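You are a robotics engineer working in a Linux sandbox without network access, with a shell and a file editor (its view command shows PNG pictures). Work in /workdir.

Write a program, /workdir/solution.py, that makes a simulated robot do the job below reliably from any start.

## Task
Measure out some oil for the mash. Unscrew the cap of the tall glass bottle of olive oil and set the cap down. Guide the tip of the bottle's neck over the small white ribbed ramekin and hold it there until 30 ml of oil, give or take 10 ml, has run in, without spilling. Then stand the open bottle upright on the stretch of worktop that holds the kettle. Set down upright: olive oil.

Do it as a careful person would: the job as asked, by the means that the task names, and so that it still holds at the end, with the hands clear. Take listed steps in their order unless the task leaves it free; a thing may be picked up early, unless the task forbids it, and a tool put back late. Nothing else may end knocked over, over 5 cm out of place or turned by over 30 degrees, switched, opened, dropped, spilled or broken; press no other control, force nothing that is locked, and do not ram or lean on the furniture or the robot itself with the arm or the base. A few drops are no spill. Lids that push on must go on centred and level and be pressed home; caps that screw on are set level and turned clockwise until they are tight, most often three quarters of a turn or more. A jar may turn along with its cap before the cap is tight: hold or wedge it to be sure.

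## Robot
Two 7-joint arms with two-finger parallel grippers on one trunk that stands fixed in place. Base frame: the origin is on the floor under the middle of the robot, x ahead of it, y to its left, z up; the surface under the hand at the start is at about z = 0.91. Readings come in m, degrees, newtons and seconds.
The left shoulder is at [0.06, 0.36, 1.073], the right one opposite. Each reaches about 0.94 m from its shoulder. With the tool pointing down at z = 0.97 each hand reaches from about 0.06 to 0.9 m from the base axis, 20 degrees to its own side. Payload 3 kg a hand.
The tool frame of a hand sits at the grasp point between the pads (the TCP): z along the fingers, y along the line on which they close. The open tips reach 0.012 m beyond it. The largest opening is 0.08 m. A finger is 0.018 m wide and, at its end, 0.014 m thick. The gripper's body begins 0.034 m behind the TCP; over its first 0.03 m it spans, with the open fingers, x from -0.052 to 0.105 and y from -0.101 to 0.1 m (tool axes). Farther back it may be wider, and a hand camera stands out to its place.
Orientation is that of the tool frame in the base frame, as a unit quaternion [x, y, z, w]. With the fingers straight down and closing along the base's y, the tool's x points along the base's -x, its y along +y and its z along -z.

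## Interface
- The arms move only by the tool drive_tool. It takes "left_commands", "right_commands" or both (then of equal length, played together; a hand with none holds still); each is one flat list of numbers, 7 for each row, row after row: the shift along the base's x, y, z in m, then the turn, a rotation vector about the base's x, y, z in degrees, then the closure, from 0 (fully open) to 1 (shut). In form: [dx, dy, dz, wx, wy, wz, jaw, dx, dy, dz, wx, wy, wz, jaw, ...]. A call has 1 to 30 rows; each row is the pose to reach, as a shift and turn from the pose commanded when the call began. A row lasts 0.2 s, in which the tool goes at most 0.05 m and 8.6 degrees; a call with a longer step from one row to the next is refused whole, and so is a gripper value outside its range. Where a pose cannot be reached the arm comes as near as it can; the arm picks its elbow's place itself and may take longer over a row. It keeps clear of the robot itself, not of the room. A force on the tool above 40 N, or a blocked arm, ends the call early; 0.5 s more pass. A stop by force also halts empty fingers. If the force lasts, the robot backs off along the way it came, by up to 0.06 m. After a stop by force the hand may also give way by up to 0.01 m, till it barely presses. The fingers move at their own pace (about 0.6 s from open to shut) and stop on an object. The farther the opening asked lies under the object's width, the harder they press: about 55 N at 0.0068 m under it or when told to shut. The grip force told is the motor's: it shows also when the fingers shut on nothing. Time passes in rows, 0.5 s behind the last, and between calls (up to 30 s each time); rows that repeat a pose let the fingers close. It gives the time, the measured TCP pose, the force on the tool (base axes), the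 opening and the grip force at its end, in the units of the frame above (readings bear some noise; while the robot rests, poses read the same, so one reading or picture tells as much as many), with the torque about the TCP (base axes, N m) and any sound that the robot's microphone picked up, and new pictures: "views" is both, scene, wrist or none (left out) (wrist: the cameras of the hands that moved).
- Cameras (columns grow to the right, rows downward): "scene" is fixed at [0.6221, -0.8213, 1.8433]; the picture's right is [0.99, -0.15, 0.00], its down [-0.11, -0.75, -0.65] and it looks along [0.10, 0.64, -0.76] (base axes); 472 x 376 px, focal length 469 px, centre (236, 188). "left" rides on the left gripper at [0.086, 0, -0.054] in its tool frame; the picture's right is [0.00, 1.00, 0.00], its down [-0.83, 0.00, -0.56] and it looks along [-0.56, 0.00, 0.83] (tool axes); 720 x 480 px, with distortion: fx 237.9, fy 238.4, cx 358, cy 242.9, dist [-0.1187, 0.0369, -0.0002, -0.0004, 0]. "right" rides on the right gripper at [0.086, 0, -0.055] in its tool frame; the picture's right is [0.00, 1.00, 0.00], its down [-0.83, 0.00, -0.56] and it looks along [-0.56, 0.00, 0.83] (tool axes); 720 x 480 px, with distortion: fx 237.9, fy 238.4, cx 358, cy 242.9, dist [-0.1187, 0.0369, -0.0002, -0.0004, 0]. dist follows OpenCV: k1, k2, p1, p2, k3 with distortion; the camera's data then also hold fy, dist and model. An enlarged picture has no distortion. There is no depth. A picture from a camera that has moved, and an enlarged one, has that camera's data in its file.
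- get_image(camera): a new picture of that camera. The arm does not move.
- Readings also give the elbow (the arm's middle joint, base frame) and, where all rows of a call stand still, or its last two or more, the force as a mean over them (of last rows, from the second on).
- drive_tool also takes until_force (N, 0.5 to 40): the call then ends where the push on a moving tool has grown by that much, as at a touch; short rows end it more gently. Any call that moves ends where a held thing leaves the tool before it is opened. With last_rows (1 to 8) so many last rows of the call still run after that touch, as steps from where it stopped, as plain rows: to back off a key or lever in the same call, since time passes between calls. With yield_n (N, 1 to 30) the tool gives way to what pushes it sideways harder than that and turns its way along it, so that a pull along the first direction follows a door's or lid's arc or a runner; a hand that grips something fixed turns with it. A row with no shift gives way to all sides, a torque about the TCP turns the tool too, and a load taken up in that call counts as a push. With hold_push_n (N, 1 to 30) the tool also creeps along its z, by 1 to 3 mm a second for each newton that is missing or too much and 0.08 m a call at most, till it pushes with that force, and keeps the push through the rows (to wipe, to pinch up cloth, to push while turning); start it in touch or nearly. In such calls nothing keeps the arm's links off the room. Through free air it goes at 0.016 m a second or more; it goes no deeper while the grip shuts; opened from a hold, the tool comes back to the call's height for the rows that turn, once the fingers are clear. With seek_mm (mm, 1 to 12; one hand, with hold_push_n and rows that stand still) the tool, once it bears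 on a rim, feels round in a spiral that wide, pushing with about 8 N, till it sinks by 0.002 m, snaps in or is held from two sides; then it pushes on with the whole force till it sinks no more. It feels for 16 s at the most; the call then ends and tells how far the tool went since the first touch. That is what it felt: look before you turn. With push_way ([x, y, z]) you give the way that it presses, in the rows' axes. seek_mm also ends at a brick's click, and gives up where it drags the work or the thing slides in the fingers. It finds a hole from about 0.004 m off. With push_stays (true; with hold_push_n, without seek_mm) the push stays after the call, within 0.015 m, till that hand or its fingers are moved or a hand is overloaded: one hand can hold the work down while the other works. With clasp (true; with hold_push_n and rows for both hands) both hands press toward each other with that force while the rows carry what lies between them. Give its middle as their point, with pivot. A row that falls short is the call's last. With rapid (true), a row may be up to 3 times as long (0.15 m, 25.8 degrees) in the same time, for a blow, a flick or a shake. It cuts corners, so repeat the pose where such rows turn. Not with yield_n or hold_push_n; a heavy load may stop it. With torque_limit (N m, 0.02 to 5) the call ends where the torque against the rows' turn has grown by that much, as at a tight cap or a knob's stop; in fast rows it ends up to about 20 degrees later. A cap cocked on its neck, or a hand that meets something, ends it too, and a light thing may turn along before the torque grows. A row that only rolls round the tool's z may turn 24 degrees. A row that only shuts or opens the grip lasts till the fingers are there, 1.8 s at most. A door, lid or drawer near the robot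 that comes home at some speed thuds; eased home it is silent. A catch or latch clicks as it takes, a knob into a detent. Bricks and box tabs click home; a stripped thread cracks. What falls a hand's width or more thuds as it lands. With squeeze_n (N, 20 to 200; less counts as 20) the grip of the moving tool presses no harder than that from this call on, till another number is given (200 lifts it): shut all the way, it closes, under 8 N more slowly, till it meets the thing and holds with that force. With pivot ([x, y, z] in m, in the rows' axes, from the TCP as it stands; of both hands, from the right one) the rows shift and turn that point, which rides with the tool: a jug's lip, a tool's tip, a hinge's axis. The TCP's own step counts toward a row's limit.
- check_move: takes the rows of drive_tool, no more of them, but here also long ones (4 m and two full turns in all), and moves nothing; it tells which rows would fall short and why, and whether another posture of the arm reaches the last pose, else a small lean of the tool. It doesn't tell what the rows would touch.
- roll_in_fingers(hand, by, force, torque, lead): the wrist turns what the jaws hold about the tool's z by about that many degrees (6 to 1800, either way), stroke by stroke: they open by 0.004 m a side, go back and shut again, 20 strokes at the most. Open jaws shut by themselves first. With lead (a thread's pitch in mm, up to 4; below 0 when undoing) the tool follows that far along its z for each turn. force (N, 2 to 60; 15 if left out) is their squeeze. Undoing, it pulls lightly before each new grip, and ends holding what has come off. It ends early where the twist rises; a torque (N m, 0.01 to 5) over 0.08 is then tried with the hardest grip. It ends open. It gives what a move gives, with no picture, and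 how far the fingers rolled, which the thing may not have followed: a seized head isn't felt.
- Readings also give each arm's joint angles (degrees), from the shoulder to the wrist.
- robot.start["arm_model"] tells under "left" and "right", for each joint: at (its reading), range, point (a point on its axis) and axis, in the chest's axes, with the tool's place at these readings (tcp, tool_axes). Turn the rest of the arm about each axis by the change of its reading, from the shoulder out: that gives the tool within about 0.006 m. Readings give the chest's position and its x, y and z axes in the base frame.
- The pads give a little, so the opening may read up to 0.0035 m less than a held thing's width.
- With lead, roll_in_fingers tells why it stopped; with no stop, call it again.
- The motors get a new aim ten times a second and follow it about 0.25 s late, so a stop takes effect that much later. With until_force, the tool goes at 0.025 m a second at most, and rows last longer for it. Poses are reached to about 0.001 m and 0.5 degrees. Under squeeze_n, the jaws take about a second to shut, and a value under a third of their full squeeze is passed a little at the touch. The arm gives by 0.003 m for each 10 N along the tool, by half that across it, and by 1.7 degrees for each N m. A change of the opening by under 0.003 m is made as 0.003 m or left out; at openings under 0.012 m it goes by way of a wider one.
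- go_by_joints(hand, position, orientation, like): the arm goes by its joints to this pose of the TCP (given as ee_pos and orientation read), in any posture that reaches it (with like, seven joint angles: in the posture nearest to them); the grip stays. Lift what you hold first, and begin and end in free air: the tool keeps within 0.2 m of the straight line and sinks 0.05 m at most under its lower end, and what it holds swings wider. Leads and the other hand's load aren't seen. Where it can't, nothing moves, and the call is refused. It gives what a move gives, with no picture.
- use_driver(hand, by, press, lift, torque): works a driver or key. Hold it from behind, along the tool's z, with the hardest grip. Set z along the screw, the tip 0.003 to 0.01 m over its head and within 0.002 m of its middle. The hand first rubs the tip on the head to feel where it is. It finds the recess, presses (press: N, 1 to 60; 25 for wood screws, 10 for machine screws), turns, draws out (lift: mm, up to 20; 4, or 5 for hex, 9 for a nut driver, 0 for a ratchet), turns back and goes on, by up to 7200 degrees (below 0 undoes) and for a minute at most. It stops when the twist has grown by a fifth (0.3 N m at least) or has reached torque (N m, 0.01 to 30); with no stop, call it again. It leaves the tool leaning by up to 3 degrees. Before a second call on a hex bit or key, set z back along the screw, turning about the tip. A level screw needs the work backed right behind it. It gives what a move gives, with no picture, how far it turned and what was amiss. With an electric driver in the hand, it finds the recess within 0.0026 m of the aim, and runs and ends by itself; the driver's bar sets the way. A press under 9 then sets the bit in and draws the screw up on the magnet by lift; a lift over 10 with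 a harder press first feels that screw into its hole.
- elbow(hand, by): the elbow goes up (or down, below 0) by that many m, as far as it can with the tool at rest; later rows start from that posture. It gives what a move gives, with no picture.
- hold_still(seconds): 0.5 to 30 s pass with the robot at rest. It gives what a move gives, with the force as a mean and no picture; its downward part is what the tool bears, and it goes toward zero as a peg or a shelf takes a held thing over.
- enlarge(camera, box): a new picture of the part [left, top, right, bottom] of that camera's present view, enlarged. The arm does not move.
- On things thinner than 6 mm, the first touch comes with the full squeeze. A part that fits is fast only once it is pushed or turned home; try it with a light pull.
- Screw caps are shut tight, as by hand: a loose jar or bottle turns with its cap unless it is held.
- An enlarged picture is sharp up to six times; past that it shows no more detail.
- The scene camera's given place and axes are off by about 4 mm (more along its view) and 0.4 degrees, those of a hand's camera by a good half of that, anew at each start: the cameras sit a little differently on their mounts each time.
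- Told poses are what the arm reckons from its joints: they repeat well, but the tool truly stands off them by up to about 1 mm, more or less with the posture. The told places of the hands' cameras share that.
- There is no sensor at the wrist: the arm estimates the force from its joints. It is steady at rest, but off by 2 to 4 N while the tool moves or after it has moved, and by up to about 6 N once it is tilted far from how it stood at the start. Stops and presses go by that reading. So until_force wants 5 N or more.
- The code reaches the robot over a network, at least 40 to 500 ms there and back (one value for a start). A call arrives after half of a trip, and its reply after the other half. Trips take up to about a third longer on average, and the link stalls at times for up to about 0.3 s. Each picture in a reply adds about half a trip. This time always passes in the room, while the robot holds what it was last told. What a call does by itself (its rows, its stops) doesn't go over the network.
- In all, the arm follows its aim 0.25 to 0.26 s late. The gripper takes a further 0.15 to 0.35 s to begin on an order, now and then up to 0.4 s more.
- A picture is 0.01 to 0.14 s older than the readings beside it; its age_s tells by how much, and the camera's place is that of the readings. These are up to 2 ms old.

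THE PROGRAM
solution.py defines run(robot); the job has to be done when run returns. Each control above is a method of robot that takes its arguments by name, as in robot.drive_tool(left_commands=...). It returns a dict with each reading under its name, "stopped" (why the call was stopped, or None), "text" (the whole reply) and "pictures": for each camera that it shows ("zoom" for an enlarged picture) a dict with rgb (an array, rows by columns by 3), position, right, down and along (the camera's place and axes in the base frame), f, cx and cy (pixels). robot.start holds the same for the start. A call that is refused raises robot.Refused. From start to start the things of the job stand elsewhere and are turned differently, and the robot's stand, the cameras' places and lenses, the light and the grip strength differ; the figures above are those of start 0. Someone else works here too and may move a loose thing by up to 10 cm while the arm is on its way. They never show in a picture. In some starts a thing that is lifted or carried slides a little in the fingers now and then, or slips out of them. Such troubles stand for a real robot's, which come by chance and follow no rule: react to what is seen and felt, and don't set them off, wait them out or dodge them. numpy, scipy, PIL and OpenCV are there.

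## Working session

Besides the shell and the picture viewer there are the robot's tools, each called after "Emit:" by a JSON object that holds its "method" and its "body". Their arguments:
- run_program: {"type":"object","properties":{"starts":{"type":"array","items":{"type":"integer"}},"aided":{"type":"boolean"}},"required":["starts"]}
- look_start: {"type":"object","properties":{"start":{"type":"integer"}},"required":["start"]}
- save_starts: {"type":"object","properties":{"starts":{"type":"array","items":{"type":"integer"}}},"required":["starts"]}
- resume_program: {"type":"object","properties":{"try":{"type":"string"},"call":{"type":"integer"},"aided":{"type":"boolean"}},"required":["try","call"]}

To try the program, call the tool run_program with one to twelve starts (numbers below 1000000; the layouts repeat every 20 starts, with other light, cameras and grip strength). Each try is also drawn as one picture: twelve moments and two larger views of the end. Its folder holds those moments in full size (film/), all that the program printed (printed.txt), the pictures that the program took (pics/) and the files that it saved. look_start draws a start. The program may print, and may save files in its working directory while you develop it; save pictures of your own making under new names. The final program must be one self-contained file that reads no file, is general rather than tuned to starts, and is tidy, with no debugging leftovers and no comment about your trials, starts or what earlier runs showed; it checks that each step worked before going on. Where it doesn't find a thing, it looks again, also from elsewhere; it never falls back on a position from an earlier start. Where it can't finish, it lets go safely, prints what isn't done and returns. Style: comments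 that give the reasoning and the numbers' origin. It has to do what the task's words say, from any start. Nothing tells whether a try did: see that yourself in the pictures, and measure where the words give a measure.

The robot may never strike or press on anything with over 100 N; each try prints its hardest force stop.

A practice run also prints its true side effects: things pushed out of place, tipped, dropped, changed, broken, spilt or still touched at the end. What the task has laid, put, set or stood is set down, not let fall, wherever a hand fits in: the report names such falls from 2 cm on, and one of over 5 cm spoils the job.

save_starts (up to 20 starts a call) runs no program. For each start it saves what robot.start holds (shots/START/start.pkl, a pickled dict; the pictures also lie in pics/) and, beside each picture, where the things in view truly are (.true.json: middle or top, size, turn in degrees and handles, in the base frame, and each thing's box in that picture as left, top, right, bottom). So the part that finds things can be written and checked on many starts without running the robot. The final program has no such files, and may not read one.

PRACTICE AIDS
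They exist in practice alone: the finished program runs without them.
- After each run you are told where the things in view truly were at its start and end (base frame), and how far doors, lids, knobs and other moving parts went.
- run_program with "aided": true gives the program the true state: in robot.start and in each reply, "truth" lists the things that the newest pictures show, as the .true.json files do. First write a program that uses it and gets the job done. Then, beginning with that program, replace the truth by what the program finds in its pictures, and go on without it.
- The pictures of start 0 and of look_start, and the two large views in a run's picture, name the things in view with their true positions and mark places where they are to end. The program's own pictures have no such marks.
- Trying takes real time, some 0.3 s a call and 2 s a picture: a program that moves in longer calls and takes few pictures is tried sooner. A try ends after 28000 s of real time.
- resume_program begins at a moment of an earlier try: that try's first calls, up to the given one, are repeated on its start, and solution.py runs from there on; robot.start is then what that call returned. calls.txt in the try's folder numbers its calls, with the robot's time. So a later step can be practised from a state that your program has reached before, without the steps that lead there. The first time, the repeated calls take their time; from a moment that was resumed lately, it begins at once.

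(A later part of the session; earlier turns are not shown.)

```bash
cd /workdir; cat dev/src/70_job.py
```

```text
# =================================================================================================
# The job
# =================================================================================================

CAMERAS = ("right", "left", "scene")    # in the order of trust: the right hand is nearest to the worktop
EMPTY = 0.015                   # fingers that read less than this hold nothing
FIRST_TILT, LAST_TILT = 80.0, 112.0     # degrees: the shoulder holds the oil back at first, and nothing at last


def region(low, high, height):
    """Points that span a rectangle of the worktop and the air above it up to that height."""
    return np.array([at_height([x, y], z) for x in np.linspace(low[0], high[0], 3)
                     for y in np.linspace(low[1], high[1], 3) for z in (0, height)])


class Gauge:
    """A resting hand's camera on the ramekin."""

    def __init__(self, rig, eye, xy):
        self.rig, self.eye = rig, eye
        self.box = rig.box(eye, region(xy - 0.06, xy + 0.06, RAMEKIN_HEIGHT))
        view = rig.look(eye, self.box)
        ring, score = find_ramekin(view, xy - 0.016, xy + 0.016)
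        # The ring is found to 5 mm only, which is more than the rim's fit can bridge from one start.
        starts = at_height(ring + grid([-0.004] * 2, [0.004] * 2, 0.004), RAMEKIN_HEIGHT - RIM_BEAD)
        self.rim, share = max((fit_rim(view, start) for start in starts), key=lambda fit: fit[1])
        sight = self.rim - view.origin
        self.place = (view.origin + sight * (starts[0] - view.origin)[2] / sight[2])[:2]
        print(f"DEV gauge {self.rim} {score:.2f} {share:.2f} {self.place}")
        if score < 0.42 or share < 0.5:
            raise Changed("the ramekin is no longer where it stood")

    def look(self, screen):
        """A new picture, which must show the ramekin in its place unless the hull `screen` hides it."""
        view = self.rig.look(self.eye, self.box)
        if len(unscreened(view.origin, self.rim + circle(RAMEKIN_RADIUS, 0, 30), screen)) > 20:
            # The ring tells a large move and the rim's fit a small one.
            ring, score = find_ramekin(view, self.place - 0.014, self.place + 0.014)
            shift = np.linalg.norm(np.cross(fit_rim(view, self.rim)[0] - self.rim, unit(self.rim - view.origin)))
            if score < 0.33 or np.linalg.norm(ring - self.place) > 0.01 or shift > 0.002:
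                print(f"DEV gauge look {ring - self.place} {score:.2f} {shift:.4f}")
                raise Changed("the ramekin has been moved")
        return view

    def read(self, screen, before):
        """The millilitres in the ramekin.  Oil does not vanish, but its colour may fade out of sight."""
        oil = read_oil(self.look(screen), self.rim, screen)
        if oil is None:
            raise Changed("the hand hides the oil")
        return oil if oil > before / 2 else before


class Job:
    def __init__(self, robot):
        self.rig, self.planner = Rig(robot), Planner(robot.start)
        self.world = self.home = None
        self.holder = self.hold = None      # the hand that has the bottle, and its Hold
        self.camera_bias = None             # how far off that hand's camera sees the bottle's shoulder
        self.cap_hand = None
        self.oil, self.regrips = 0.0, 0
        self.next_tilt = FIRST_TILT         # where metering starts, or goes on after a pause
        self.unscrewed = self.cap_down = self.poured = self.stood = False

    def open_steps(self):
        steps = {"unscrewing the cap": self.unscrewed, "setting the cap down": self.cap_down,
                 f"measuring the oil ({self.oil:.0f} ml so far)": self.poured, "standing the bottle": self.stood}
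        return [step for step, done in steps.items() if not done]

    def do(self):
        self.survey()
        for _ in range(25):
            try:
                self.carry_on()
                return
            except Changed as change:
                print(f"Planning anew: {change}.")
                self.take_stock()
        raise Failed("the scene kept changing")

    def carry_on(self):
        """Do the steps that are still open."""
        if self.holder:
            self.right_bottle()
            if self.hold is NECK or self.wants_new_grip():
                self.regrips += 1
                self.stand_bottle()
        if not self.holder and not self.stood:
            self.take_bottle()
        if not self.unscrewed:
            self.unscrew()
        if self.cap_hand:
            self.set_cap_down()
        if not self.poured:
            self.pour()
        if self.holder:
            self.stand_bottle()

    def take_stock(self):
        """After a surprise: see what the hands still hold and where the loose things are."""
        if self.holder and self.rig.gap(self.holder) < EMPTY:
            hand, pose = self.holder, self.rig.pose(self.holder)
            self.world = replace(self.world, bottle=self.hold.foot(*pose)[:2])
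            self.holder = self.hold = None
            # The bottle stands beside the shut fingers, which would knock it over if they opened here.
            self.rig.move(hand, [backed_off(pose)], 0.01)
            self.rig.jaws(hand, 0.08)
        if self.cap_hand and self.rig.gap(self.cap_hand) < EMPTY:
            print("The cap fell instead of being set down.")
            hand, self.cap_hand = self.cap_hand, None
            self.rig.jaws(hand, 0.08)
            self.locate_cap()
        if not self.holder:
            self.locate_bottle(self.world.bottle - DRIFT, self.world.bottle + DRIFT)
            self.stood = self.poured and self.world.inside_stretch(self.world.bottle) > 0.04
        self.locate_ramekin(self.world.ramekin - DRIFT, self.world.ramekin + DRIFT)

    def clear_away(self):
        """Set down whatever the hands still hold and draw them back, as far as that can be done."""
        def bottle():
            if self.holder:
                self.right_bottle()
                self.stand_bottle()

        def cap():
            if self.cap_hand:
                self.set_cap_down()

        for step in (cap, bottle, bottle, cap, lambda: self.park("left"), lambda: self.park("right")):
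            try:
                step()
            except (Failed, Changed, self.rig.robot.Refused) as reason:
                print(f"While clearing away: {reason}.")

    # ---- Moving ----

    def postures(self):
        return {hand: self.rig.posture(hand) for hand in OTHER}

    def load(self, hand):
        return self.hold.balls if hand == self.holder else HELD_CAP if hand == self.cap_hand else None

    def hull(self, hand):
        return self.planner.hull(hand, self.rig.posture(hand), self.load(hand))

    def travel(self, hand, goal, check=None, reroutes=5):
        """Take a hand to a posture through free air, with a check after each hop; whether there was a way."""
        q, arm = self.rig.posture(hand), self.planner.arms[hand]
        way = self.planner.route(hand, q, goal, self.world, self.load(hand), self.hull(OTHER[hand]))
        if way is None:
            return False
        # In hops of 45 degrees at most the arm has no other way to choose than the planned one.
        hops = [hop for start, end in zip([q] + way, way)
                for hop in np.linspace(start, end, 2 + int(np.abs(end - start).max() / rad(45)))[1:]]
        while hops:
            if check and self.stride_near_bottle(arm, q, hops[0]) > 0.08:
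                hops.insert(0, (q + hops[0]) / 2)
                continue
            q = hops.pop(0)
            self.rig.hop(hand, arm, q)
            if check:
                check()
            # While joint 2 is near zero the robot trades joint 1 for joint 3, which would bend the way ahead.
            if hops and reroutes and np.abs(self.rig.posture(hand) - q).max() > rad(15):
                return self.travel(hand, goal, check, reroutes - 1)
        return True

    def stride_near_bottle(self, arm, start, end):
        """How far, between two postures, those parts of an arm go that the bottle could be moved up to."""
        balls = arm.balls(np.linspace(start, end, 9))
        near = ((np.linalg.norm(balls[..., :2] - self.world.bottle, axis=-1) - arm.RADII < BOTTLE_HALF + DRIFT)
                & (balls[..., 2] - arm.RADII < TOP + CAP_TOP))
        return (np.linalg.norm(balls[-1] - balls[0], axis=1) * near.any(0)).max()

    def park(self, hand):
        arm = self.planner.arms[hand]
        if self.world and arm.apart(self.rig.posture(hand), self.home[hand]) > 0.05:
            self.travel(hand, self.home[hand])

    # ---- Finding things ----

    def survey(self):
        # Half a metre up, under the wall cupboard, each camera has the whole worktop.  The stands further
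        # back are for looking again.
        for x, z, pitch in ((0.45, 1.45, 78), (0.36, 1.45, 68), (0.4, 1.55, 78)):
            views = self.overlook(x, z, rad(pitch))
            corners = [corner for corner, score in map(find_corner, views) if score > 0.18]
            if corners:
                low, high = corners[0] + 0.02, corners[0] + STRETCH
                kettle, score = find_kettle(views[:2], low + [0.2, 0], high - 0.07)
                if score > 0.4:
                    break
        else:
            raise Failed("the worktop with the kettle was not found")
        for camera, view in zip(CAMERAS, views):
            self.rig.greys[camera] = np.nanmedian(view.sample(view.log, at_height(grid(low, high, 0.01), 0)), 0)
        self.world, self.home = World(corners[0], kettle, unsure=((low + high) / 2, 0.3)), self.postures()
        high = high - [0.2, 0]      # behind that stand only the kettle and the washing-up things
        self.locate_tumbler(low, high)
        self.locate_bottle(low - 0.02, high)
        self.locate_ramekin(low, high)

    def overlook(self, x, z, pitch):
        """Bring both hands' cameras side by side to that place; the worktop in each of the CAMERAS."""
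        axes, rows = tool_axes(0.0, pitch, np.pi), {}
        for hand, y in (("left", 0.12), ("right", -0.28)):
            position, start_axes = self.rig.pose(hand)
            goal, turn = np.array([x, y, z]) - axes @ CAMERA_PLACE, turn_between(start_axes, axes)
            rows.update(self.rig.rows(hand, [(position + (goal - position) * k,
                                              Rotation.from_rotvec(turn * k).as_matrix() @ start_axes)
                                             for k in np.linspace(0.1, 1, 10)]))
        self.rig.call("drive_tool", **rows)
        ahead = np.concatenate([region([0.44, -0.52], [1.1, 0.26], 0), [[0.9, -0.1, 1.2]]])
        return [self.rig.zoom(hand, ahead) for hand in CAMERAS[:2]] + [self.rig.first_views["scene"]]

    def sees(self, camera, points):
        screen = [np.concatenate(parts) for parts in zip(*(self.hull(hand) for hand in OTHER if hand != camera))]
        eye = self.rig.camera_place(camera)
        return (self.rig.frames(camera, points) and in_sight(points, eye[None], self.world, screen)[0]
                and len(unscreened(eye, points, screen)) == len(points))

    def cameras_on(self, points):
        """Cameras to look for a thing with: first as they stand, then lower down and from all sides."""
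        yield from (camera for camera in CAMERAS
                    if camera != self.holder and self.rig.frames(camera, points.mean(0)[None]))
        for hand, side in zip(("right", "left") * 3, (25, -25, 70, -70, 45, -45)):
            if hand != self.holder:
                other = self.hull(OTHER[hand])
                middle = at_height(self.world.unsure[0], 0.1) if self.world.unsure else points.mean(0)
                q = self.planner.viewpoint(hand, middle + circle(0.06, 0, 4), self.world, other, other,
                                           self.rig.posture(hand), (0.3, 0.55), rad([25, 48]),
                                           rad([side - 20, side + 20]))
                if q is not None and self.travel(hand, q):
                    yield hand

    def locate_tumbler(self, low, high):
        """It is only in the way, and hard to see: two cameras have to agree on it."""
        area, views = region(low, high, TUMBLER_HEIGHT), []
        for camera in self.cameras_on(area):
            views.append(self.rig.zoom(camera, area))
            if len(views) > 1:
                xy, score = find_tumbler(views[-2:], low, high)
                print(f"DEV tumbler {camera} {xy} {score:.2f}")
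                if score > 0.15:
                    self.world = replace(self.world, tumbler=xy)
                    return

    def locate_bottle(self, low, high):
        self.world = replace(self.world, bottle=None, unsure=((low + high) / 2, (high - low).max() / 2))
        places = grid(low, high, 0.004)
        # The kettle's window can pass for a label.
        places = places[np.linalg.norm(places - self.world.kettle, axis=1) > KETTLE_RADIUS + 0.015]
        for camera in self.cameras_on(region(low, high, CAP_TOP)):
            view = self.rig.zoom(camera, region(low - 0.03, high + 0.03, CAP_TOP))
            xy, score = (None, 0) if self.unscrewed else find_cap(view, low, high, CAP_TOP)
            if score > 0.3:
                self.world = replace(self.world, unsure=(xy, 0.06))
            else:
                xy = find_bottle(view, places)[0]
            view = self.rig.zoom(camera, region(xy - 0.05, xy + 0.05, CAP_TOP))
            xy, yaw, score = find_bottle(view, grid(xy - 0.015, xy + 0.015, 0.003))
            print(f"DEV bottle {camera} {xy} {np.degrees(yaw):.0f} {score:.2f}")
            if score > 0.4:
                self.world = replace(self.world, bottle=xy, yaw=yaw, unsure=None)
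                return
        raise Failed("the bottle was not found standing on the worktop")

    def locate_ramekin(self, low, high):
        for camera in self.cameras_on(region(low, high, RAMEKIN_HEIGHT)):
            view = self.rig.zoom(camera, region(low - 0.05, high + 0.05, RAMEKIN_HEIGHT))
            xy = find_ramekin(view, low, high)[0]
            view = self.rig.zoom(camera, region(xy - 0.06, xy + 0.06, RAMEKIN_HEIGHT))
            xy, score = find_ramekin(view, xy - 0.01, xy + 0.01)
            print(f"DEV ramekin {camera} {xy} {score:.2f}")
            if score > 0.46:
                self.world = replace(self.world, ramekin=xy)
                return
        if not self.holder:
            raise Failed("the ramekin was not found")
        self.right_bottle()         # the bottle and its arm may be hiding it
        self.stand_bottle()
        for hand in OTHER:
            self.park(hand)
        self.locate_ramekin(low, high)

    def check_ramekin(self, view):
        """The ramekin may be moved while an arm is on its way.  Arms can hide it, so only seeing it
        somewhere else counts."""
        known = self.world.ramekin
        xy, score = find_ramekin(view, known - DRIFT, known + DRIFT)
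        print(f"DEV watch {np.linalg.norm(xy - known):.3f} {score:.2f}")
        if score > 0.46 and np.linalg.norm(xy - known) > 0.025:
< truncated lines 294-390 >
... print(f"DEV centre {xy} {xy - known} {score:.2f}")
        if score < least or np.linalg.norm(xy - known) > 0.022:
            raise Changed("the bottle does not stand in front of the hand")
        # The distance it judges no better than it was known before: take the mean.
        return xy - ahead * (ahead @ (xy - known)) / 2

    def azimuth(self):
        ahead = self.rig.pose(self.holder)[1][:, 2]
        return np.arctan2(ahead[1], ahead[0])

    def has_slid(self):
        """Look how the bottle sits in the fingers, and take that over if it is clearly not as before."""
        if self.rig.gap(self.holder) < EMPTY:
            raise Changed("the bottle slipped out of the fingers")
        if self.hold is NECK:       # the bead under the cap rests on the fingers
            return False
        seen, score = find_shoulder(self.rig.look(self.holder), self.rig.pose(self.holder),
                                    self.hold.point(SHOULDER)[::2] + self.camera_bias)
        above, ahead = seen - self.camera_bias
        # A shift along the fingers comes mostly of a turn about the pads, and in part of a creep.
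        pitch = np.arctan2(0.75 * (BODY.short - ahead), above)
        hold = Hold(SHOULDER - above, ahead + above * np.tan(pitch), pitch, BODY.width)
        print(f"DEV hold {hold.height:.4f} {hold.short:.4f} {np.degrees(hold.pitch):.1f} {score:.2f}")
        # That tells the mouth's place to 4 mm; the ramekin leaves 25 mm to spare on all sides.
        if score < 0.2 or np.linalg.norm(hold.point(BOTTLE_HEIGHT) - self.hold.point(BOTTLE_HEIGHT)) < 0.01:
            return False
        self.hold = hold
        return True

    def wants_new_grip(self):
        """A bottle that has slid 25 mm or is working out of the finger tips might not bear another slide."""
        askew = self.hold.height > BODY.height + 0.025 or abs(self.hold.pitch) > rad(7)
        return askew and not self.poured and self.regrips < 4

    def carry(self, goal, detour, gauge=None):
        """Lift the bottle and take it to above the goal, in short legs so that a slide is soon noticed."""
        hand, (lift, bend) = self.holder, detour
        start = self.rig.pose(hand)
        for pose in through(start, carry_corners(start, goal, self.hold.height + lift, bend), 0.05, rad(20)):
            self.rig.move(hand, [pose], 0.012, rad(4))
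            if self.has_slid():
                raise Changed("the bottle slid in the fingers")
            if gauge:
                gauge.look(self.hull(hand))
            else:
                xy = self.world.ramekin
                self.check_ramekin(self.rig.zoom(OTHER[hand], region(xy - 0.17, xy + 0.17, RAMEKIN_HEIGHT)))

    def put_down(self):
        """Set the bottle upright where it is, lower it until it stands, let go and draw back."""
        self.has_slid()
        hand, hold = self.holder, self.hold
        foot = hold.foot(*self.rig.pose(hand))
        position, axes = hold.pose(foot, self.azimuth())
        self.rig.move(hand, [(position + UP * np.clip(foot[2] - TOP, 0.006, 0.02), axes)], 0.006, rad(2))
        # 8 N is well above the force reading's wander; at 1.5 mm a row the late stop adds little.
        if not self.rig.touch_down(hand, hold.height - 0.015, 0.0015, 8):
            raise Failed("the bottle found no ground")
        pose = self.rig.pose(hand)
        self.world = replace(self.world, bottle=hold.foot(*pose)[:2], yaw=self.world.yaw + self.azimuth())
        self.holder = self.hold = None
        self.rig.jaws(hand, hold.width + 0.006)     # a bottle that leans a little settles between the pads
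        self.rig.jaws(hand, 0.08)
        self.rig.move(hand, [backed_off(pose)], 0.01)
        self.world, self.stood = replace(self.world, bottle=self.bottle_ahead(hand, hold)), self.poured

    def stand_bottle(self):
        """Stand the bottle at the nearest roomy place on the kettle's worktop."""
        hand = self.holder
        move = self.planner.find(self.planner.stand, hand, self.rig.posture(hand), self.hold, self.world, least=0)
        if move is None:
            raise Failed("there is no room to stand the bottle")
        self.park(OTHER[hand])
        if move.detour:
            self.carry(self.hold.pose(move.place, move.azimuth), move.detour)
        self.put_down()

    # ---- The cap ----

    def unscrew(self):
        hand, arm = OTHER[self.holder], self.planner.arms[OTHER[self.holder]]
        xy = self.hold.foot(*self.rig.pose(self.holder))[:2]
        holding = self.planner.hull(self.holder, self.rig.posture(self.holder))
        q = self.planner.find(self.planner.unscrewing, hand, xy, self.world, holding, self.rig.posture(hand))
        if q is None:
            self.stand_bottle()
            raise Changed("the other hand has no room at the cap")
        low = arm.pose(q)
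        q = arm.follow(q, straight(low, backed_off(low, 0.045)))[0][-1]
        # Undoing turns the hand anticlockwise from above.  It first stands at the end of a stroke.
        quarter = np.eye(7)[6] * np.pi / 2 * np.sign(arm.chain(q)[3][6, 2])
        if not self.travel(hand, q + quarter):
            raise Changed("there is no way to the cap")
        # Two looks half a turn apart: the camera's mounting error cancels in their mean.
        seen = [self.look_at_cap(hand, xy, CAP_TOP)]
        position, axes = self.rig.pose(hand)
        self.rig.move(hand, [(position, Rotation.from_rotvec(-UP * turn).as_matrix() @ axes)
                             for turn in (np.pi / 2, np.pi)], turn=rad(8))
        seen.append(self.look_at_cap(hand, xy, CAP_TOP))
        print(f"DEV cap {seen[0]} {seen[1]} {xy}")
        if seen[0] is None or seen[1] is None:
            self.stand_bottle()
            raise Changed("the cap is not where the held bottle should have it")
        xy, axes = np.mean(seen, 0), self.rig.pose(hand)[1]
        self.rig.jaws(hand, 0.048)
        self.rig.move(hand, [(at_height(xy, CAP_GRIP_HEIGHT + height), axes) for height in (0.03, 0)], 0.008)
        # 20 N turns the cap; under a harder grip its knurls stay hooked on a pad.  The pitch is 3 mm.
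        for _ in range(3):
            stopped = self.rig.call("roll_in_fingers", hand=hand, by=-540, force=20, lead=-3)["stopped"] or ""
            if "come off" in stopped:
                break
        else:
            self.rig.shift(hand, UP * 0.045)
            raise Failed("the cap would not come off")
        self.unscrewed, self.cap_hand, self.rig.closure[hand] = True, hand, 1.0
        self.rig.jaws(hand, 0.0, squeeze_n=20)
        self.rig.shift(hand, UP * 0.05, 0.008)

    def look_at_cap(self, hand, xy, top):
        """Where this hand's camera sees the cap near that place, or None."""
        view = self.rig.zoom(hand, at_height(xy, top) + np.concatenate([circle(0.04, z, 6) for z in (-0.025, 0.005)]))
        seen, score = find_cap(view, xy - 0.02, xy + 0.02, top)
        print(f"DEV look_at_cap {seen} {score:.2f} {refine_cap(view, seen, top)}")
        return refine_cap(view, seen, top)[0] if score > 0.2 else None

    def set_cap_down(self):
        hand, holder, planner = self.cap_hand, OTHER[self.cap_hand], self.planner
        sweeps = [self.hull(holder)]
        plan = self.holder and planner.find(planner.watched_pour, holder, self.hold, self.world, self.postures())
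        if plan:
            sweeps.insert(0, planner.hull(holder, plan[0].trail, self.hold.balls))
        for sweep in sweeps:
            q = planner.find(planner.cap_place, hand, self.world, sweeps[-1], sweep, self.rig.posture(hand))
            if q is not None and self.travel(hand, q):
                break
        else:
            raise Changed("there is no way to a place for the cap")
        position, axes = planner.arms[hand].pose(q)
        xy = position[:2]
        self.check_ramekin(self.rig.look(hand))
        self.rig.move(hand, [(at_height(xy, 0.026), axes)], 0.012)
        if not self.rig.touch_down(hand, 0.004, 0.001, 5):
            raise Failed("the cap found no ground")
        self.cap_hand, self.world = None, replace(self.world, cap=xy)
        for _ in range(3):
            self.rig.jaws(hand, 0.05)
            low = self.rig.pose(hand)
            self.rig.shift(hand, UP * 0.008, 0.002)
            self.rig.jaws(hand, 0.08)
            self.cap_down = self.look_at_cap(hand, xy, CAP_HEIGHT) is not None
            if self.cap_down:
                break
            # It clings to a pad: bring it back down and rub it off on the worktop.
            self.rig.jaws(hand, 0.05)
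            self.rig.move(hand, [low], 0.002)
        self.rig.shift(hand, UP * 0.05, 0.01)
        self.cap_down = self.cap_down or self.locate_cap()

    # ---- Pouring ----

    def pour(self):
        hand, eye, planner = self.holder, OTHER[self.holder], self.planner
        plan, post = planner.find(planner.watched_pour, hand, self.hold, self.world, self.postures()) or (None, None)
        if post is None or not self.travel(eye, post):
            self.stand_bottle()
            raise Changed("the oil cannot be poured and watched from this grip")
        gauge = Gauge(self.rig, eye, self.world.ramekin)
        self.world = replace(self.world, ramekin=gauge.place)

        def tilted(degrees):
            return pour_pose(gauge.place, self.hold, plan.azimuth, plan.side * rad(degrees))

        def keep_mouth_over(degrees):
            """Make up for a slide of the bottle, if the rest of the pour still has room then."""
            while self.has_slid():
                way = through(self.rig.pose(hand), [tilted(degrees), tilted(100)])
                if planner.play(hand, self.rig.posture(hand), way, self.world, self.hold.balls, self.hull(eye))[1] < 0:
                    raise Changed("the bottle slid in the fingers")
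                self.rig.move(hand, [tilted(degrees)], 0.012)

        def tilt_to(degrees):
            way = [tilted(between) for between in np.arange(self.tilt() + 10, degrees, 10)] + [tilted(degrees)]
            self.rig.move(hand, way, 0.012, rad(4))
            gauge.look(self.hull(hand))
            keep_mouth_over(degrees)

        self.carry(tilted(1e-6), plan.detour, gauge)
        tilt_to(self.next_tilt - 12)
        self.oil = gauge.read(self.hull(hand), self.oil)
        for _ in range(4):
            if self.oil > DOSE - 5:     # topping up adds 5 to 10 ml at the least
                break
            tilt_to(self.next_tilt)
            try:
                self.meter(gauge, tilted, keep_mouth_over)
            finally:
                if self.rig.gap(hand) > EMPTY:
                    self.rig.drive(hand, through(self.rig.pose(hand), [tilted(self.tilt() - 14)], 0.02, rad(7)))
            self.rig.call("hold_still", seconds=2.0)    # for the last drops, and for the oil to settle
            self.oil = gauge.read(self.hull(hand), self.oil)
            print(f"DEV oil {self.oil:.1f}")
        self.poured = abs(self.oil - DOSE) < 10
        if not self.poured:
            raise Failed(f"there are {self.oil:.0f} ml in the ramekin")
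        self.right_bottle()

    def meter(self, gauge, tilted, keep_mouth_over):
        """Tilt on in small steps until oil runs, and hold until it is time to stop.

        The thick oil comes 2 to 3 s after the tilt allows it.  Each degree then lets out about 22 ml,
        at first 4 ml a second and ever more slowly.
        """
        hand, tilt, readings, stepped = self.holder, self.next_tilt, [], self.rig.state["time"]
        while tilt < LAST_TILT:
            now, oil = self.rig.state["time"], gauge.read(self.hull(hand), self.oil)
            rate = lead = 0.0
            if readings:
                then, before = next((entry for entry in readings[::-1] if now - entry[0] > 2.0), readings[0])
                rate = max(oil - before, 0) / (now - then)
                # A round takes 0.6 s and 2.5 trips over the link, and oil runs on for about one trip.
                # With half a round on top, stopping now and after the next look miss by the same.
                period = min(now - readings[-1][0], 2.2)
                lead = (period - 0.6) / 2.5 + period / 2
            readings.append((now, oil))
            self.oil, self.next_tilt = oil, max(tilt - 1, FIRST_TILT)
            print(f"DEV t {now:.1f} tilt {tilt:.1f} {self.tilt():.2f} oil {oil:.1f} rate {rate:.1f} lead {lead:.1f}")
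            if oil + rate * lead >= DOSE:
                break
            # With the bottle under half full, nothing runs before 89 degrees.
            if rate < 0.5 and (now - stepped > 3 or tilt < 89):
                if oil > DOSE - 5:      # it has all but stopped close enough: a step would bring 10 ml more
                    break
                step = np.interp(tilt, [83, 89], [1.5, 0.6])
                (p0, r0), (p1, r1) = tilted(tilt), tilted(tilt + step)
                row = [*(p1 - p0).tolist(), *np.degrees(turn_between(r0, r1)).tolist(), 1.0]
                self.rig.call("drive_tool", **{hand + "_commands": row * 3})
                tilt, stepped = tilt + step, self.rig.state["time"]
                if oil < 1:
                    keep_mouth_over(tilt)
            else:
                self.rig.call("hold_still", seconds=0.5)

    def tilt(self):
        """How many degrees the hand that holds the bottle is rolled."""
        axes = self.rig.pose(self.holder)[1]
        return abs(np.degrees(np.arctan2(axes[2, 1], axes[2, 0])))

    def right_bottle(self):
        """Roll a tilted bottle upright, at first with its mouth staying where it is."""
        if self.tilt() < 5:
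            return
        hand, azimuth = self.holder, self.azimuth()
        position, axes = self.rig.pose(hand)
        roll = rad(self.tilt()) * np.sign(-axes[2, 1])
        spot = position[:2] + stream_offset(self.hold, azimuth, roll)
        best = -np.inf
        for lift in (0, 0.03, 0.07):    # higher, if something has been moved to where the foot comes down
            poses = [pour_pose(spot, self.hold, azimuth, roll * share) for share in np.linspace(0.92, 1e-6, 12)]
            poses = [(p + UP * lift, r) for p, r in poses]
            room = self.planner.play(hand, self.rig.posture(hand), through((position, axes), poses),
                                     self.world, self.hold.balls)[1]
            if min(room, 0) > best + 0.003:
                way, best = poses, min(room, 0)
        self.rig.move(hand, way, 0.015, rad(8))
        self.has_slid()


def run(robot):
    job = Job(robot)
    try:
        job.do()
    except Exception as reason:     # whatever went wrong, the hands still have to let go safely
        print(f"Giving up: {reason}.")
        import traceback; traceback.print_exc(file=__import__('sys').stdout)  # DEV
    job.clear_away()
    if job.open_steps():
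        print(f"Not done: {'; '.join(job.open_steps())}.")
    else:
        print(f"Done: {job.oil:.0f} ml of oil are in the ramekin, and the open bottle stands on the worktop.")
```

```bash
cd /workdir; sed -n 290,395p dev/src/70_job.py
```

```text
        known = self.world.ramekin
        xy, score = find_ramekin(view, known - DRIFT, known + DRIFT)
        print(f"DEV watch {np.linalg.norm(xy - known):.3f} {score:.2f}")
        if score > 0.46 and np.linalg.norm(xy - known) > 0.025:
            raise Changed("the ramekin has been moved")

    def locate_cap(self):
        """Look for the loose cap on the worktop, so that nothing is stood on it."""
        low, high = self.world.corner, self.world.corner + STRETCH
        for camera in self.cameras_on(region(low, high, CAP_HEIGHT)):
            xy, score = find_cap(self.rig.zoom(camera, region(low, high, CAP_HEIGHT)), low, high, CAP_HEIGHT)
            print(f"DEV loose cap {camera} {xy} {score:.2f}")
            if score > 0.4:
                self.world = replace(self.world, cap=xy)
                return True
        return False

    def glance_at_cap(self, camera):
        """Where that camera sees the cap of the standing bottle, or None."""
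        xy = self.world.bottle
        view = self.rig.zoom(camera, region(xy - 0.05, xy + 0.05, 0.06) + UP * (CAP_TOP - 0.04))
        seen, score = find_cap(view, xy - 0.028, xy + 0.028, CAP_TOP)
        print(f"DEV confirm {camera} {seen - xy} {score:.2f}")
        return seen if score > 0.3 else None

    def guard(self, moving):
        """A check that the capped bottle is still in its place: it may be moved while an arm is on its way."""
        top = at_height(self.world.bottle, CAP_TOP) + circle(CAP_RADIUS, 0, 4)
        # A camera's mounting error is up to 20 mm here, so each is compared with its own first look.
        first = {camera: self.glance_at_cap(camera) for camera in (OTHER[moving], "scene")
                 if self.sees(camera, top)}

        def check():
            cameras = [camera for camera, before in first.items() if before is not None and self.sees(camera, top)]
            for camera in cameras:
                seen = self.glance_at_cap(camera)
                if seen is not None and np.linalg.norm(seen - first[camera]) < 0.008:
                    return
            if cameras:
                raise Changed("the bottle is no longer where it stood")
        return check

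    # ---- Handling the bottle ----

    def take_bottle(self):
        """Grip the bottle's body, or move it by the neck if the job cannot be done where it stands."""
        planner, situation = self.planner, (self.world, self.postures(), not self.unscrewed)
        for least in (ENOUGH_ROOM, 0.007):
            move = (planner.find(planner.grip_for_job, *situation, least=least)
                    or planner.find(planner.move_by_neck, *situation, least=least))
            if move:
                break
        else:
            raise Failed("there is no room to take hold of the bottle")
        if move.place is None:
            self.grip(move, BODY)
        else:
            self.grip(move, NECK)
            self.carry(NECK.pose(move.place, move.azimuth), move.detour)
            self.put_down()
            self.park(move.hand)
            raise Changed("the bottle now stands where there is room to work")

    def grip(self, move, hold):
        hand, arm = move.hand, self.planner.arms[move.hand]
        pose = arm.pose(move.grip)
        self.park(OTHER[hand])
        self.rig.jaws(hand, 0.08, squeeze_n=200)
        check_bottle = None if self.unscrewed else self.guard(hand)
        ready = arm.follow(move.grip, straight(pose, backed_off(pose)))[0][-1]
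        if not self.travel(hand, ready, check_bottle):
            raise Changed("there is no way to the bottle")
        # The jaws have 9 mm to spare on each side, so the hand's own camera has the last word on that.
        pose = hold.pose(self.bottle_ahead(hand, hold), np.arctan2(pose[1][1, 2], pose[1][0, 2]))
        self.rig.move(hand, [backed_off(pose), backed_off(pose, BACK_OFF / 2)], 0.012)
        if check_bottle:
            check_bottle()
        self.rig.move(hand, [pose], 0.008)
        self.rig.jaws(hand, 0.0)
        # The pads give up to 3.5 mm; a grip askew on the corners would read wider.
        if not -0.005 < self.rig.gap(hand) - hold.width < 0.004:
            self.rig.jaws(hand, 0.08)
            self.rig.move(hand, [backed_off(pose)], 0.01)
            raise Changed("the fingers did not close on the glass as they should")
        self.holder, self.hold, self.stood = hand, hold, False
        # While the bottle is held, its yaw counts from the hand's.
        self.world = replace(self.world, bottle=None, yaw=self.world.yaw - self.azimuth())
        if hold is BODY:
            # The bottle still stands, so the shoulder's place is known and the rest is the camera's error.
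            seen, score = find_shoulder(self.rig.look(hand), self.rig.pose(hand), hold.point(SHOULDER)[::2])
            self.camera_bias = np.clip(seen - hold.point(SHOULDER)[::2], -0.008, 0.008) * (score > 0.2)
            print(f"DEV bias {seen - hold.point(SHOULDER)[::2]} {score:.2f}")

    def bottle_ahead(self, hand, hold):
        """The place of the bottle that should stand before the open fingers, by this hand's camera."""
        view, known, ahead = self.rig.look(hand), self.world.bottle, self.rig.pose(hand)[1][:2, 2]
        if hold is NECK and not self.unscrewed:     # from that high the glass's outline is faint
            (xy, score), least = find_cap(view, known - 0.022, known + 0.022, CAP_TOP), 0.35
        else:
            (xy, score), least = centre_bottle(view, known, self.world.yaw), 0.15
        print(f"DEV centre {xy} {xy - known} {score:.2f}")
        if score < least or np.linalg.norm(xy - known) > 0.022:
            raise Changed("the bottle does not stand in front of the hand")
        # The distance it judges no better than it was known before: take the mean.
        return xy - ahead * (ahead @ (xy - known)) / 2
```

```bash
cd /workdir; cat dev/src/00_head.py dev/src/10_geom.py dev/src/30_world.py dev/src/60_rig.py
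```

```text
"""Measure 30 ml of olive oil into the ramekin and stand the open bottle on the kettle's worktop.

One hand holds the square bottle by its flats.  The other unscrews the cap, sets it down and then
serves as the eye: it watches the oil's edge climb the ramekin's wall while the first hand rolls
its wrist.  Every move is first played through on a model of both arms and the kitchen.

Lengths are in metres in the base frame, angles in radians unless a name or comment says degrees.
"""
from dataclasses import dataclass, replace

import cv2
import numpy as np
from scipy.ndimage import maximum_filter
from scipy.optimize import least_squares
from scipy.spatial.transform import Rotation

rad = np.radians
UP = np.array([0.0, 0.0, 1.0])
OTHER = {"left": "right", "right": "left"}

DOSE = 30.0                     # millilitres
DRIFT = 0.12                    # how far a loose thing may have been moved: 10 cm and the error of seeing

# ---- Sizes of the things, as measured.  Heights are above the worktop. ----
TOP = 0.91                      # the worktop's height
BOTTLE_HALF = 0.031             # half the width across the flats
SHOULDER, BOTTLE_HEIGHT = 0.2, 0.288
CAP_RADIUS, CAP_HEIGHT, CAP_TOP = 0.0165, 0.02, 0.291
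RAMEKIN_RADIUS, RAMEKIN_HEIGHT = 0.0445, 0.046
RAMEKIN_BORE, RAMEKIN_FLOOR = 0.0375, 0.0078    # inside: 30 ml stand 6.8 mm deep
RIM_BEAD = 0.0026               # radius of the rim's round section
TUMBLER_RADIUS, TUMBLER_HEIGHT = 0.039, 0.092

# ---- How things are held and carried. ----
BACK_OFF = 0.07                 # from here the open finger tips are 35 mm clear of the glass
CARRY_LIFT = 0.035              # low, so that the bottle lands on its foot if it slips
POUR_HEIGHT = 0.122             # of the TCP; the rolled hand reaches 0.101 m below it
STREAM_THROW = 0.008            # the stream lands about this far beyond the middle of the mouth
CAP_GRIP_HEIGHT = 0.286         # the cap's edge then stands 3 mm out of the finger tips
ENOUGH_ROOM = 0.014             # the gap that a plan should leave: things are seen to about 5 mm


class Failed(Exception):
    """A step cannot be done; the text says why."""


class Changed(Exception):
    """The scene is no longer what the plan assumed, so the step has to be planned anew."""


# =================================================================================================
# Geometry
# =================================================================================================

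def wrap(angle, period=2 * np.pi):
    return (angle + period / 2) % period - period / 2


def unit(vectors):
    return vectors / np.linalg.norm(vectors, axis=-1, keepdims=True)


def heading(azimuth):
    azimuth = np.asarray(azimuth, float)
    return np.stack([np.cos(azimuth), np.sin(azimuth), np.zeros_like(azimuth)], -1)


def at_height(xy, height):
    """Points that high above the worktop."""
    xy = np.asarray(xy, float)[..., :2]
    return np.concatenate([xy, np.broadcast_to(TOP + height, xy.shape[:-1])[..., None]], -1)


def tool_axes(azimuth, pitch=0.0, roll=0.0):
    """Tool axes (columns) for fingers that point to that azimuth and that far below level.

    Without roll the camera is on top.  The tool's x is then the axis of a held upright bottle, so
    the roll of a level hand is the bottle's tilt.
    """
    azimuth, pitch, roll = np.broadcast_arrays(azimuth, pitch, roll)
    cos, sin = np.cos(pitch)[..., None], np.sin(pitch)[..., None]
    z = heading(azimuth) * cos - UP * sin
    top = heading(azimuth) * sin + UP * cos
    x = top * np.cos(roll)[..., None] + np.cross(z, top) * np.sin(roll)[..., None]
    return np.stack([x, np.cross(z, x), z], -1)


def turn_between(axes_from, axes_to):
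    """Rotation vector, in the base frame, that takes one orientation to the other."""
    return Rotation.from_matrix(axes_to @ np.swapaxes(axes_from, -1, -2)).as_rotvec()


def straight(start, end, step=0.02, turn=rad(6)):
    """Poses (position, axes) along the straight way between two poses, without the first."""
    (p0, r0), (p1, r1) = start, end
    vector = turn_between(r0, r1)
    count = int(np.ceil(max(1, np.linalg.norm(p1 - p0, axis=-1).max() / step,
                            np.linalg.norm(vector, axis=-1).max() / turn)))
    return [(p0 + (p1 - p0) * k / count, Rotation.from_rotvec(vector * k / count).as_matrix() @ r0)
            for k in range(1, count + 1)]


def gap_between(balls, radii, other_balls, other_radii):
    """Least gap between two sets of balls; leading axes broadcast."""
    gaps = np.inf
    for first in range(0, len(other_radii), 20):    # all pairs at once would take gigabytes
        others = other_balls[..., first:first + 20, :]
        square = ((others ** 2).sum(-1)[..., :, None] + (balls ** 2).sum(-1)[..., None, :]
                  - 2 * others @ np.swapaxes(balls, -1, -2))
        gaps = np.minimum(gaps, (np.sqrt(np.maximum(square, 0)) - other_radii[first:first + 20, None]).min(-2))
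    return (gaps - radii).min(-1)


# =================================================================================================
# The kitchen
# =================================================================================================

# Fixed furniture as boxes (x0, y0, z0, x1, y1, z1).  x and y count from the front right corner of
# the kettle's worktop, z from its surface.
FURNITURE = np.array([
    (0.0, 0.0, -1.0, 1.0, 2.0, -0.008),         # worktop: its height is sure, so it needs less margin
    (-0.02, -0.7, -1.0, 1.0, 2.0, -0.05),       # door knobs under it, fridge beside it
    (0.608, -1.0, -1.0, 1.0, 2.0, 2.0),         # back wall
    (-1.0, -1.0, -1.0, 1.0, -0.45, 2.0),        # side wall with its shelf
    (0.29, 0.0, 0.555, 1.0, 2.0, 2.0),          # wall cupboard
    (0.24, 0.0, 0.62, 1.0, 2.0, 0.72),          # its knobs
    (0.09, -0.7, -1.0, 1.0, -0.105, 0.215),     # microwave
    (0.32, 0.68, 0.0, 1.0, 1.02, 0.38),         # tap
    (0.1, 1.15, 0.0, 1.0, 2.0, 0.35),           # kitchenware beyond the sink
    (0.365, 0.417, 0.0, 0.46, 0.483, 0.033),    # sponge
    (0.48, 0.41, 0.0, 0.56, 0.49, 0.227),       # dish soap
])
STRETCH = np.array([0.608, 0.518])              # the kettle's worktop, from that corner to the sink
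# The kettle, from the middle of its base: handle, spout and the switch lever that must stay untouched.
KETTLE_RADIUS, KETTLE_HEIGHT = 0.09, 0.24
KETTLE_PARTS = np.array([(-0.02, -0.145, 0.0, 0.02, 0.0, 0.23), (-0.025, 0.0, 0.15, 0.025, 0.1, 0.225),
                         (-0.125, -0.08, 0.0, -0.07, -0.03, 0.055)])
# The robot's own platform and the mast between its arms, in the base frame.
TRUNK = np.array([(-0.3, -0.5, 0.0, 0.2, 0.5, 0.7), (-0.3, -0.1, 0.0, 0.04, 0.1, 2.0)])


@dataclass(frozen=True)
class World:
    """Where things stand (x, y), or None for what is in a hand or not there."""
    corner: np.ndarray
    kettle: np.ndarray
    tumbler: np.ndarray = None
    ramekin: np.ndarray = None
    bottle: np.ndarray = None
    yaw: float = 0.0                # of the normal of the bottle's front label
    cap: np.ndarray = None          # once it lies on the worktop
    unsure: tuple = None            # (place, radius) in which the bottle stands, while it is being sought

    def boxes(self):
        return np.concatenate([FURNITURE + np.tile(at_height(self.corner, 0), 2),
                               KETTLE_PARTS + np.tile(at_height(self.kettle, 0), 2), TRUNK])

    def posts(self):
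        """Upright cylinders on the worktop: (x, y, radius, height)."""
        things = [(self.kettle, KETTLE_RADIUS, KETTLE_HEIGHT), (self.cap, CAP_RADIUS, CAP_HEIGHT),
                  (self.tumbler, TUMBLER_RADIUS, TUMBLER_HEIGHT),
                  (self.ramekin, RAMEKIN_RADIUS, RAMEKIN_HEIGHT),
                  (self.bottle, 0.04, 0.225), (self.bottle, CAP_RADIUS, CAP_TOP),
                  (*(self.unsure or (None, 0)), CAP_TOP)]
        return np.array([(*xy, radius, height) for xy, radius, height in things if xy is not None])

    def distance(self, points, worktop=True):
        """From each point to the nearest surface; below zero inside a thing."""
        x, y, z = np.moveaxis(points, -1, 0).astype(np.float32)
        least = np.full(x.shape, 1.0, np.float32)

        def outside(*beyond):
            apart = np.sqrt(sum(np.maximum(b, 0) ** 2 for b in beyond))
            return apart + np.minimum(np.maximum.reduce(beyond), 0)

        for x0, y0, z0, x1, y1, z1 in self.boxes()[0 if worktop else 2:].tolist():
            least = np.minimum(least, outside(np.maximum(x0 - x, x - x1), np.maximum(y0 - y, y - y1),
                                              np.maximum(z0 - z, z - z1)))
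        for px, py, radius, height in self.posts().tolist():
            least = np.minimum(least, outside(np.hypot(x - px, y - py) - radius, z - TOP - height))
        return least

    def gap(self, balls, radii, worktop=True):
        return (self.distance(balls, worktop) - radii).min(-1)

    def inside_stretch(self, xy):
        """How far a place lies inside the borders of the kettle's worktop."""
        return np.minimum(xy - self.corner, self.corner + STRETCH - xy).min(-1)


# =================================================================================================
# The robot's controls in this program's terms: poses, postures and Views
# =================================================================================================

class Rig:
    def __init__(self, robot):
        self.robot, self.state = robot, dict(robot.start)
        self.closure = dict.fromkeys(OTHER, 0.0)
        self.first_views = {camera: View(picture) for camera, picture in robot.start["pictures"].items()}
        self.greys = {}
        self.first_poses = {hand: self.pose(hand) for hand in OTHER}

    def call(self, control, **arguments):
        reply = getattr(self.robot, control)(**arguments)
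        self.state.update(reply)
        if "left the tool" in (reply.get("stopped") or ""):
            raise Changed("the load slipped out of the fingers")
        if "leant on something" in reply["text"]:
            raise Changed("an arm touched something")
        return reply

    def pose(self, hand):
        return (np.array(self.state[hand + "_ee_pos"]),
                Rotation.from_quat(self.state[hand + "_orientation"]).as_matrix())

    def posture(self, hand):
        return rad(self.state[hand + "_joint angles"])

    def gap(self, hand):
        return self.state[hand + "_finger_gap"]

    def rows(self, hand, poses):
        """Rows counted from the measured pose, so that each call makes up for the arm's sag."""
        position, axes = self.pose(hand)
        return {hand + "_commands": [float(value) for p, r in poses for value in (
            *(p - position), *np.degrees(turn_between(axes, r)), self.closure[hand])]}

    def drive(self, hand, poses, **options):
        """Through the poses, one to a row.  Gives the reason if the robot stopped on the way."""
        for first in range(0, len(poses), 30):
            stopped = self.call("drive_tool", **self.rows(hand, poses[first:first + 30]), **options)["stopped"]
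            if stopped:
                return stopped
        return None

    def move(self, hand, corners, step=0.02, turn=rad(6)):
        """On straight lines through free air, at that much for each row of 0.2 s."""
        stopped = self.drive(hand, through(self.pose(hand), corners, step, turn))
        (position, axes), (goal, goal_axes) = self.pose(hand), corners[-1]
        if stopped or np.linalg.norm(position - goal) > 0.01 or np.linalg.norm(turn_between(axes, goal_axes)) > rad(4):
            raise Changed(f"the {hand} hand fell short: {stopped or 'out of reach'}")

    def shift(self, hand, offset, step=0.02):
        position, axes = self.pose(hand)
        self.move(hand, [(position + offset, axes)], step)

    def touch_down(self, hand, height, step, force):
        """Sink until the push has grown by that force; whether that came above the given height."""
        pose = self.pose(hand)
        return bool(self.drive(hand, straight(pose, (at_height(pose[0], height), pose[1]), step), until_force=force))

    def jaws(self, hand, opening, **options):
        """Drive the fingers to that opening; the rows after the first let them settle."""
        self.closure[hand] = float(np.clip(1 - opening / 0.08, 0, 1))
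        self.drive(hand, [self.pose(hand)] * 4, **options)

    def hop(self, hand, arm, q):
        """By the joints to a posture nearby, in two halves if the robot will not do it in one."""
        position, axes = arm.pose(q)
        try:
            stopped = self.call("go_by_joints", hand=hand, position=position.tolist(), like=np.degrees(q).tolist(),
                                orientation=Rotation.from_matrix(axes).as_quat().tolist())["stopped"]
        except self.robot.Refused as refusal:
            if np.abs(q - self.posture(hand)).max() < rad(10):
                raise Changed(f"the {hand} arm's way was refused: {refusal}") from refusal
            self.hop(hand, arm, (q + self.posture(hand)) / 2)
            return self.hop(hand, arm, q)
        if stopped or arm.apart(q, self.posture(hand)) > 0.04:
            raise Changed(f"the {hand} arm left its way: {stopped or 'another posture'}")

    def camera_place(self, camera):
        if camera == "scene":
            return self.first_views[camera].origin
        position, axes = self.pose(camera)
        return position + axes @ CAMERA_PLACE

    def pixels(self, camera, points):
        """Where the points would show in a picture taken now."""
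        if camera != "scene":
            (position, axes), (first_position, first_axes) = self.pose(camera), self.first_poses[camera]
            points = (points - position) @ axes @ first_axes.T + first_position
        return self.first_views[camera].project(points)

    def frames(self, camera, points):
        if camera != "scene":
            return in_frame(points, *self.pose(camera), slack=0.15)
        pixels = self.pixels(camera, points)
        return ((pixels > 0) & (pixels < self.first_views[camera].size)).all()

    def box(self, camera, points):
        size, pixels = self.first_views[camera].size, self.pixels(camera, points)
        low = np.clip(pixels.min(0), 0, size - 41)
        return np.concatenate([low, np.clip(pixels.max(0), low + 40, size - 1)]).astype(int).tolist()

    def look(self, camera, box=None):
        if box is None:
            return View(self.call("get_image", camera=camera)["pictures"][camera], self.greys.get(camera))
        return View(self.call("enlarge", camera=camera, box=box)["pictures"]["zoom"], self.greys.get(camera))

    def zoom(self, camera, points):
        return self.look(camera, self.box(camera, points))
```

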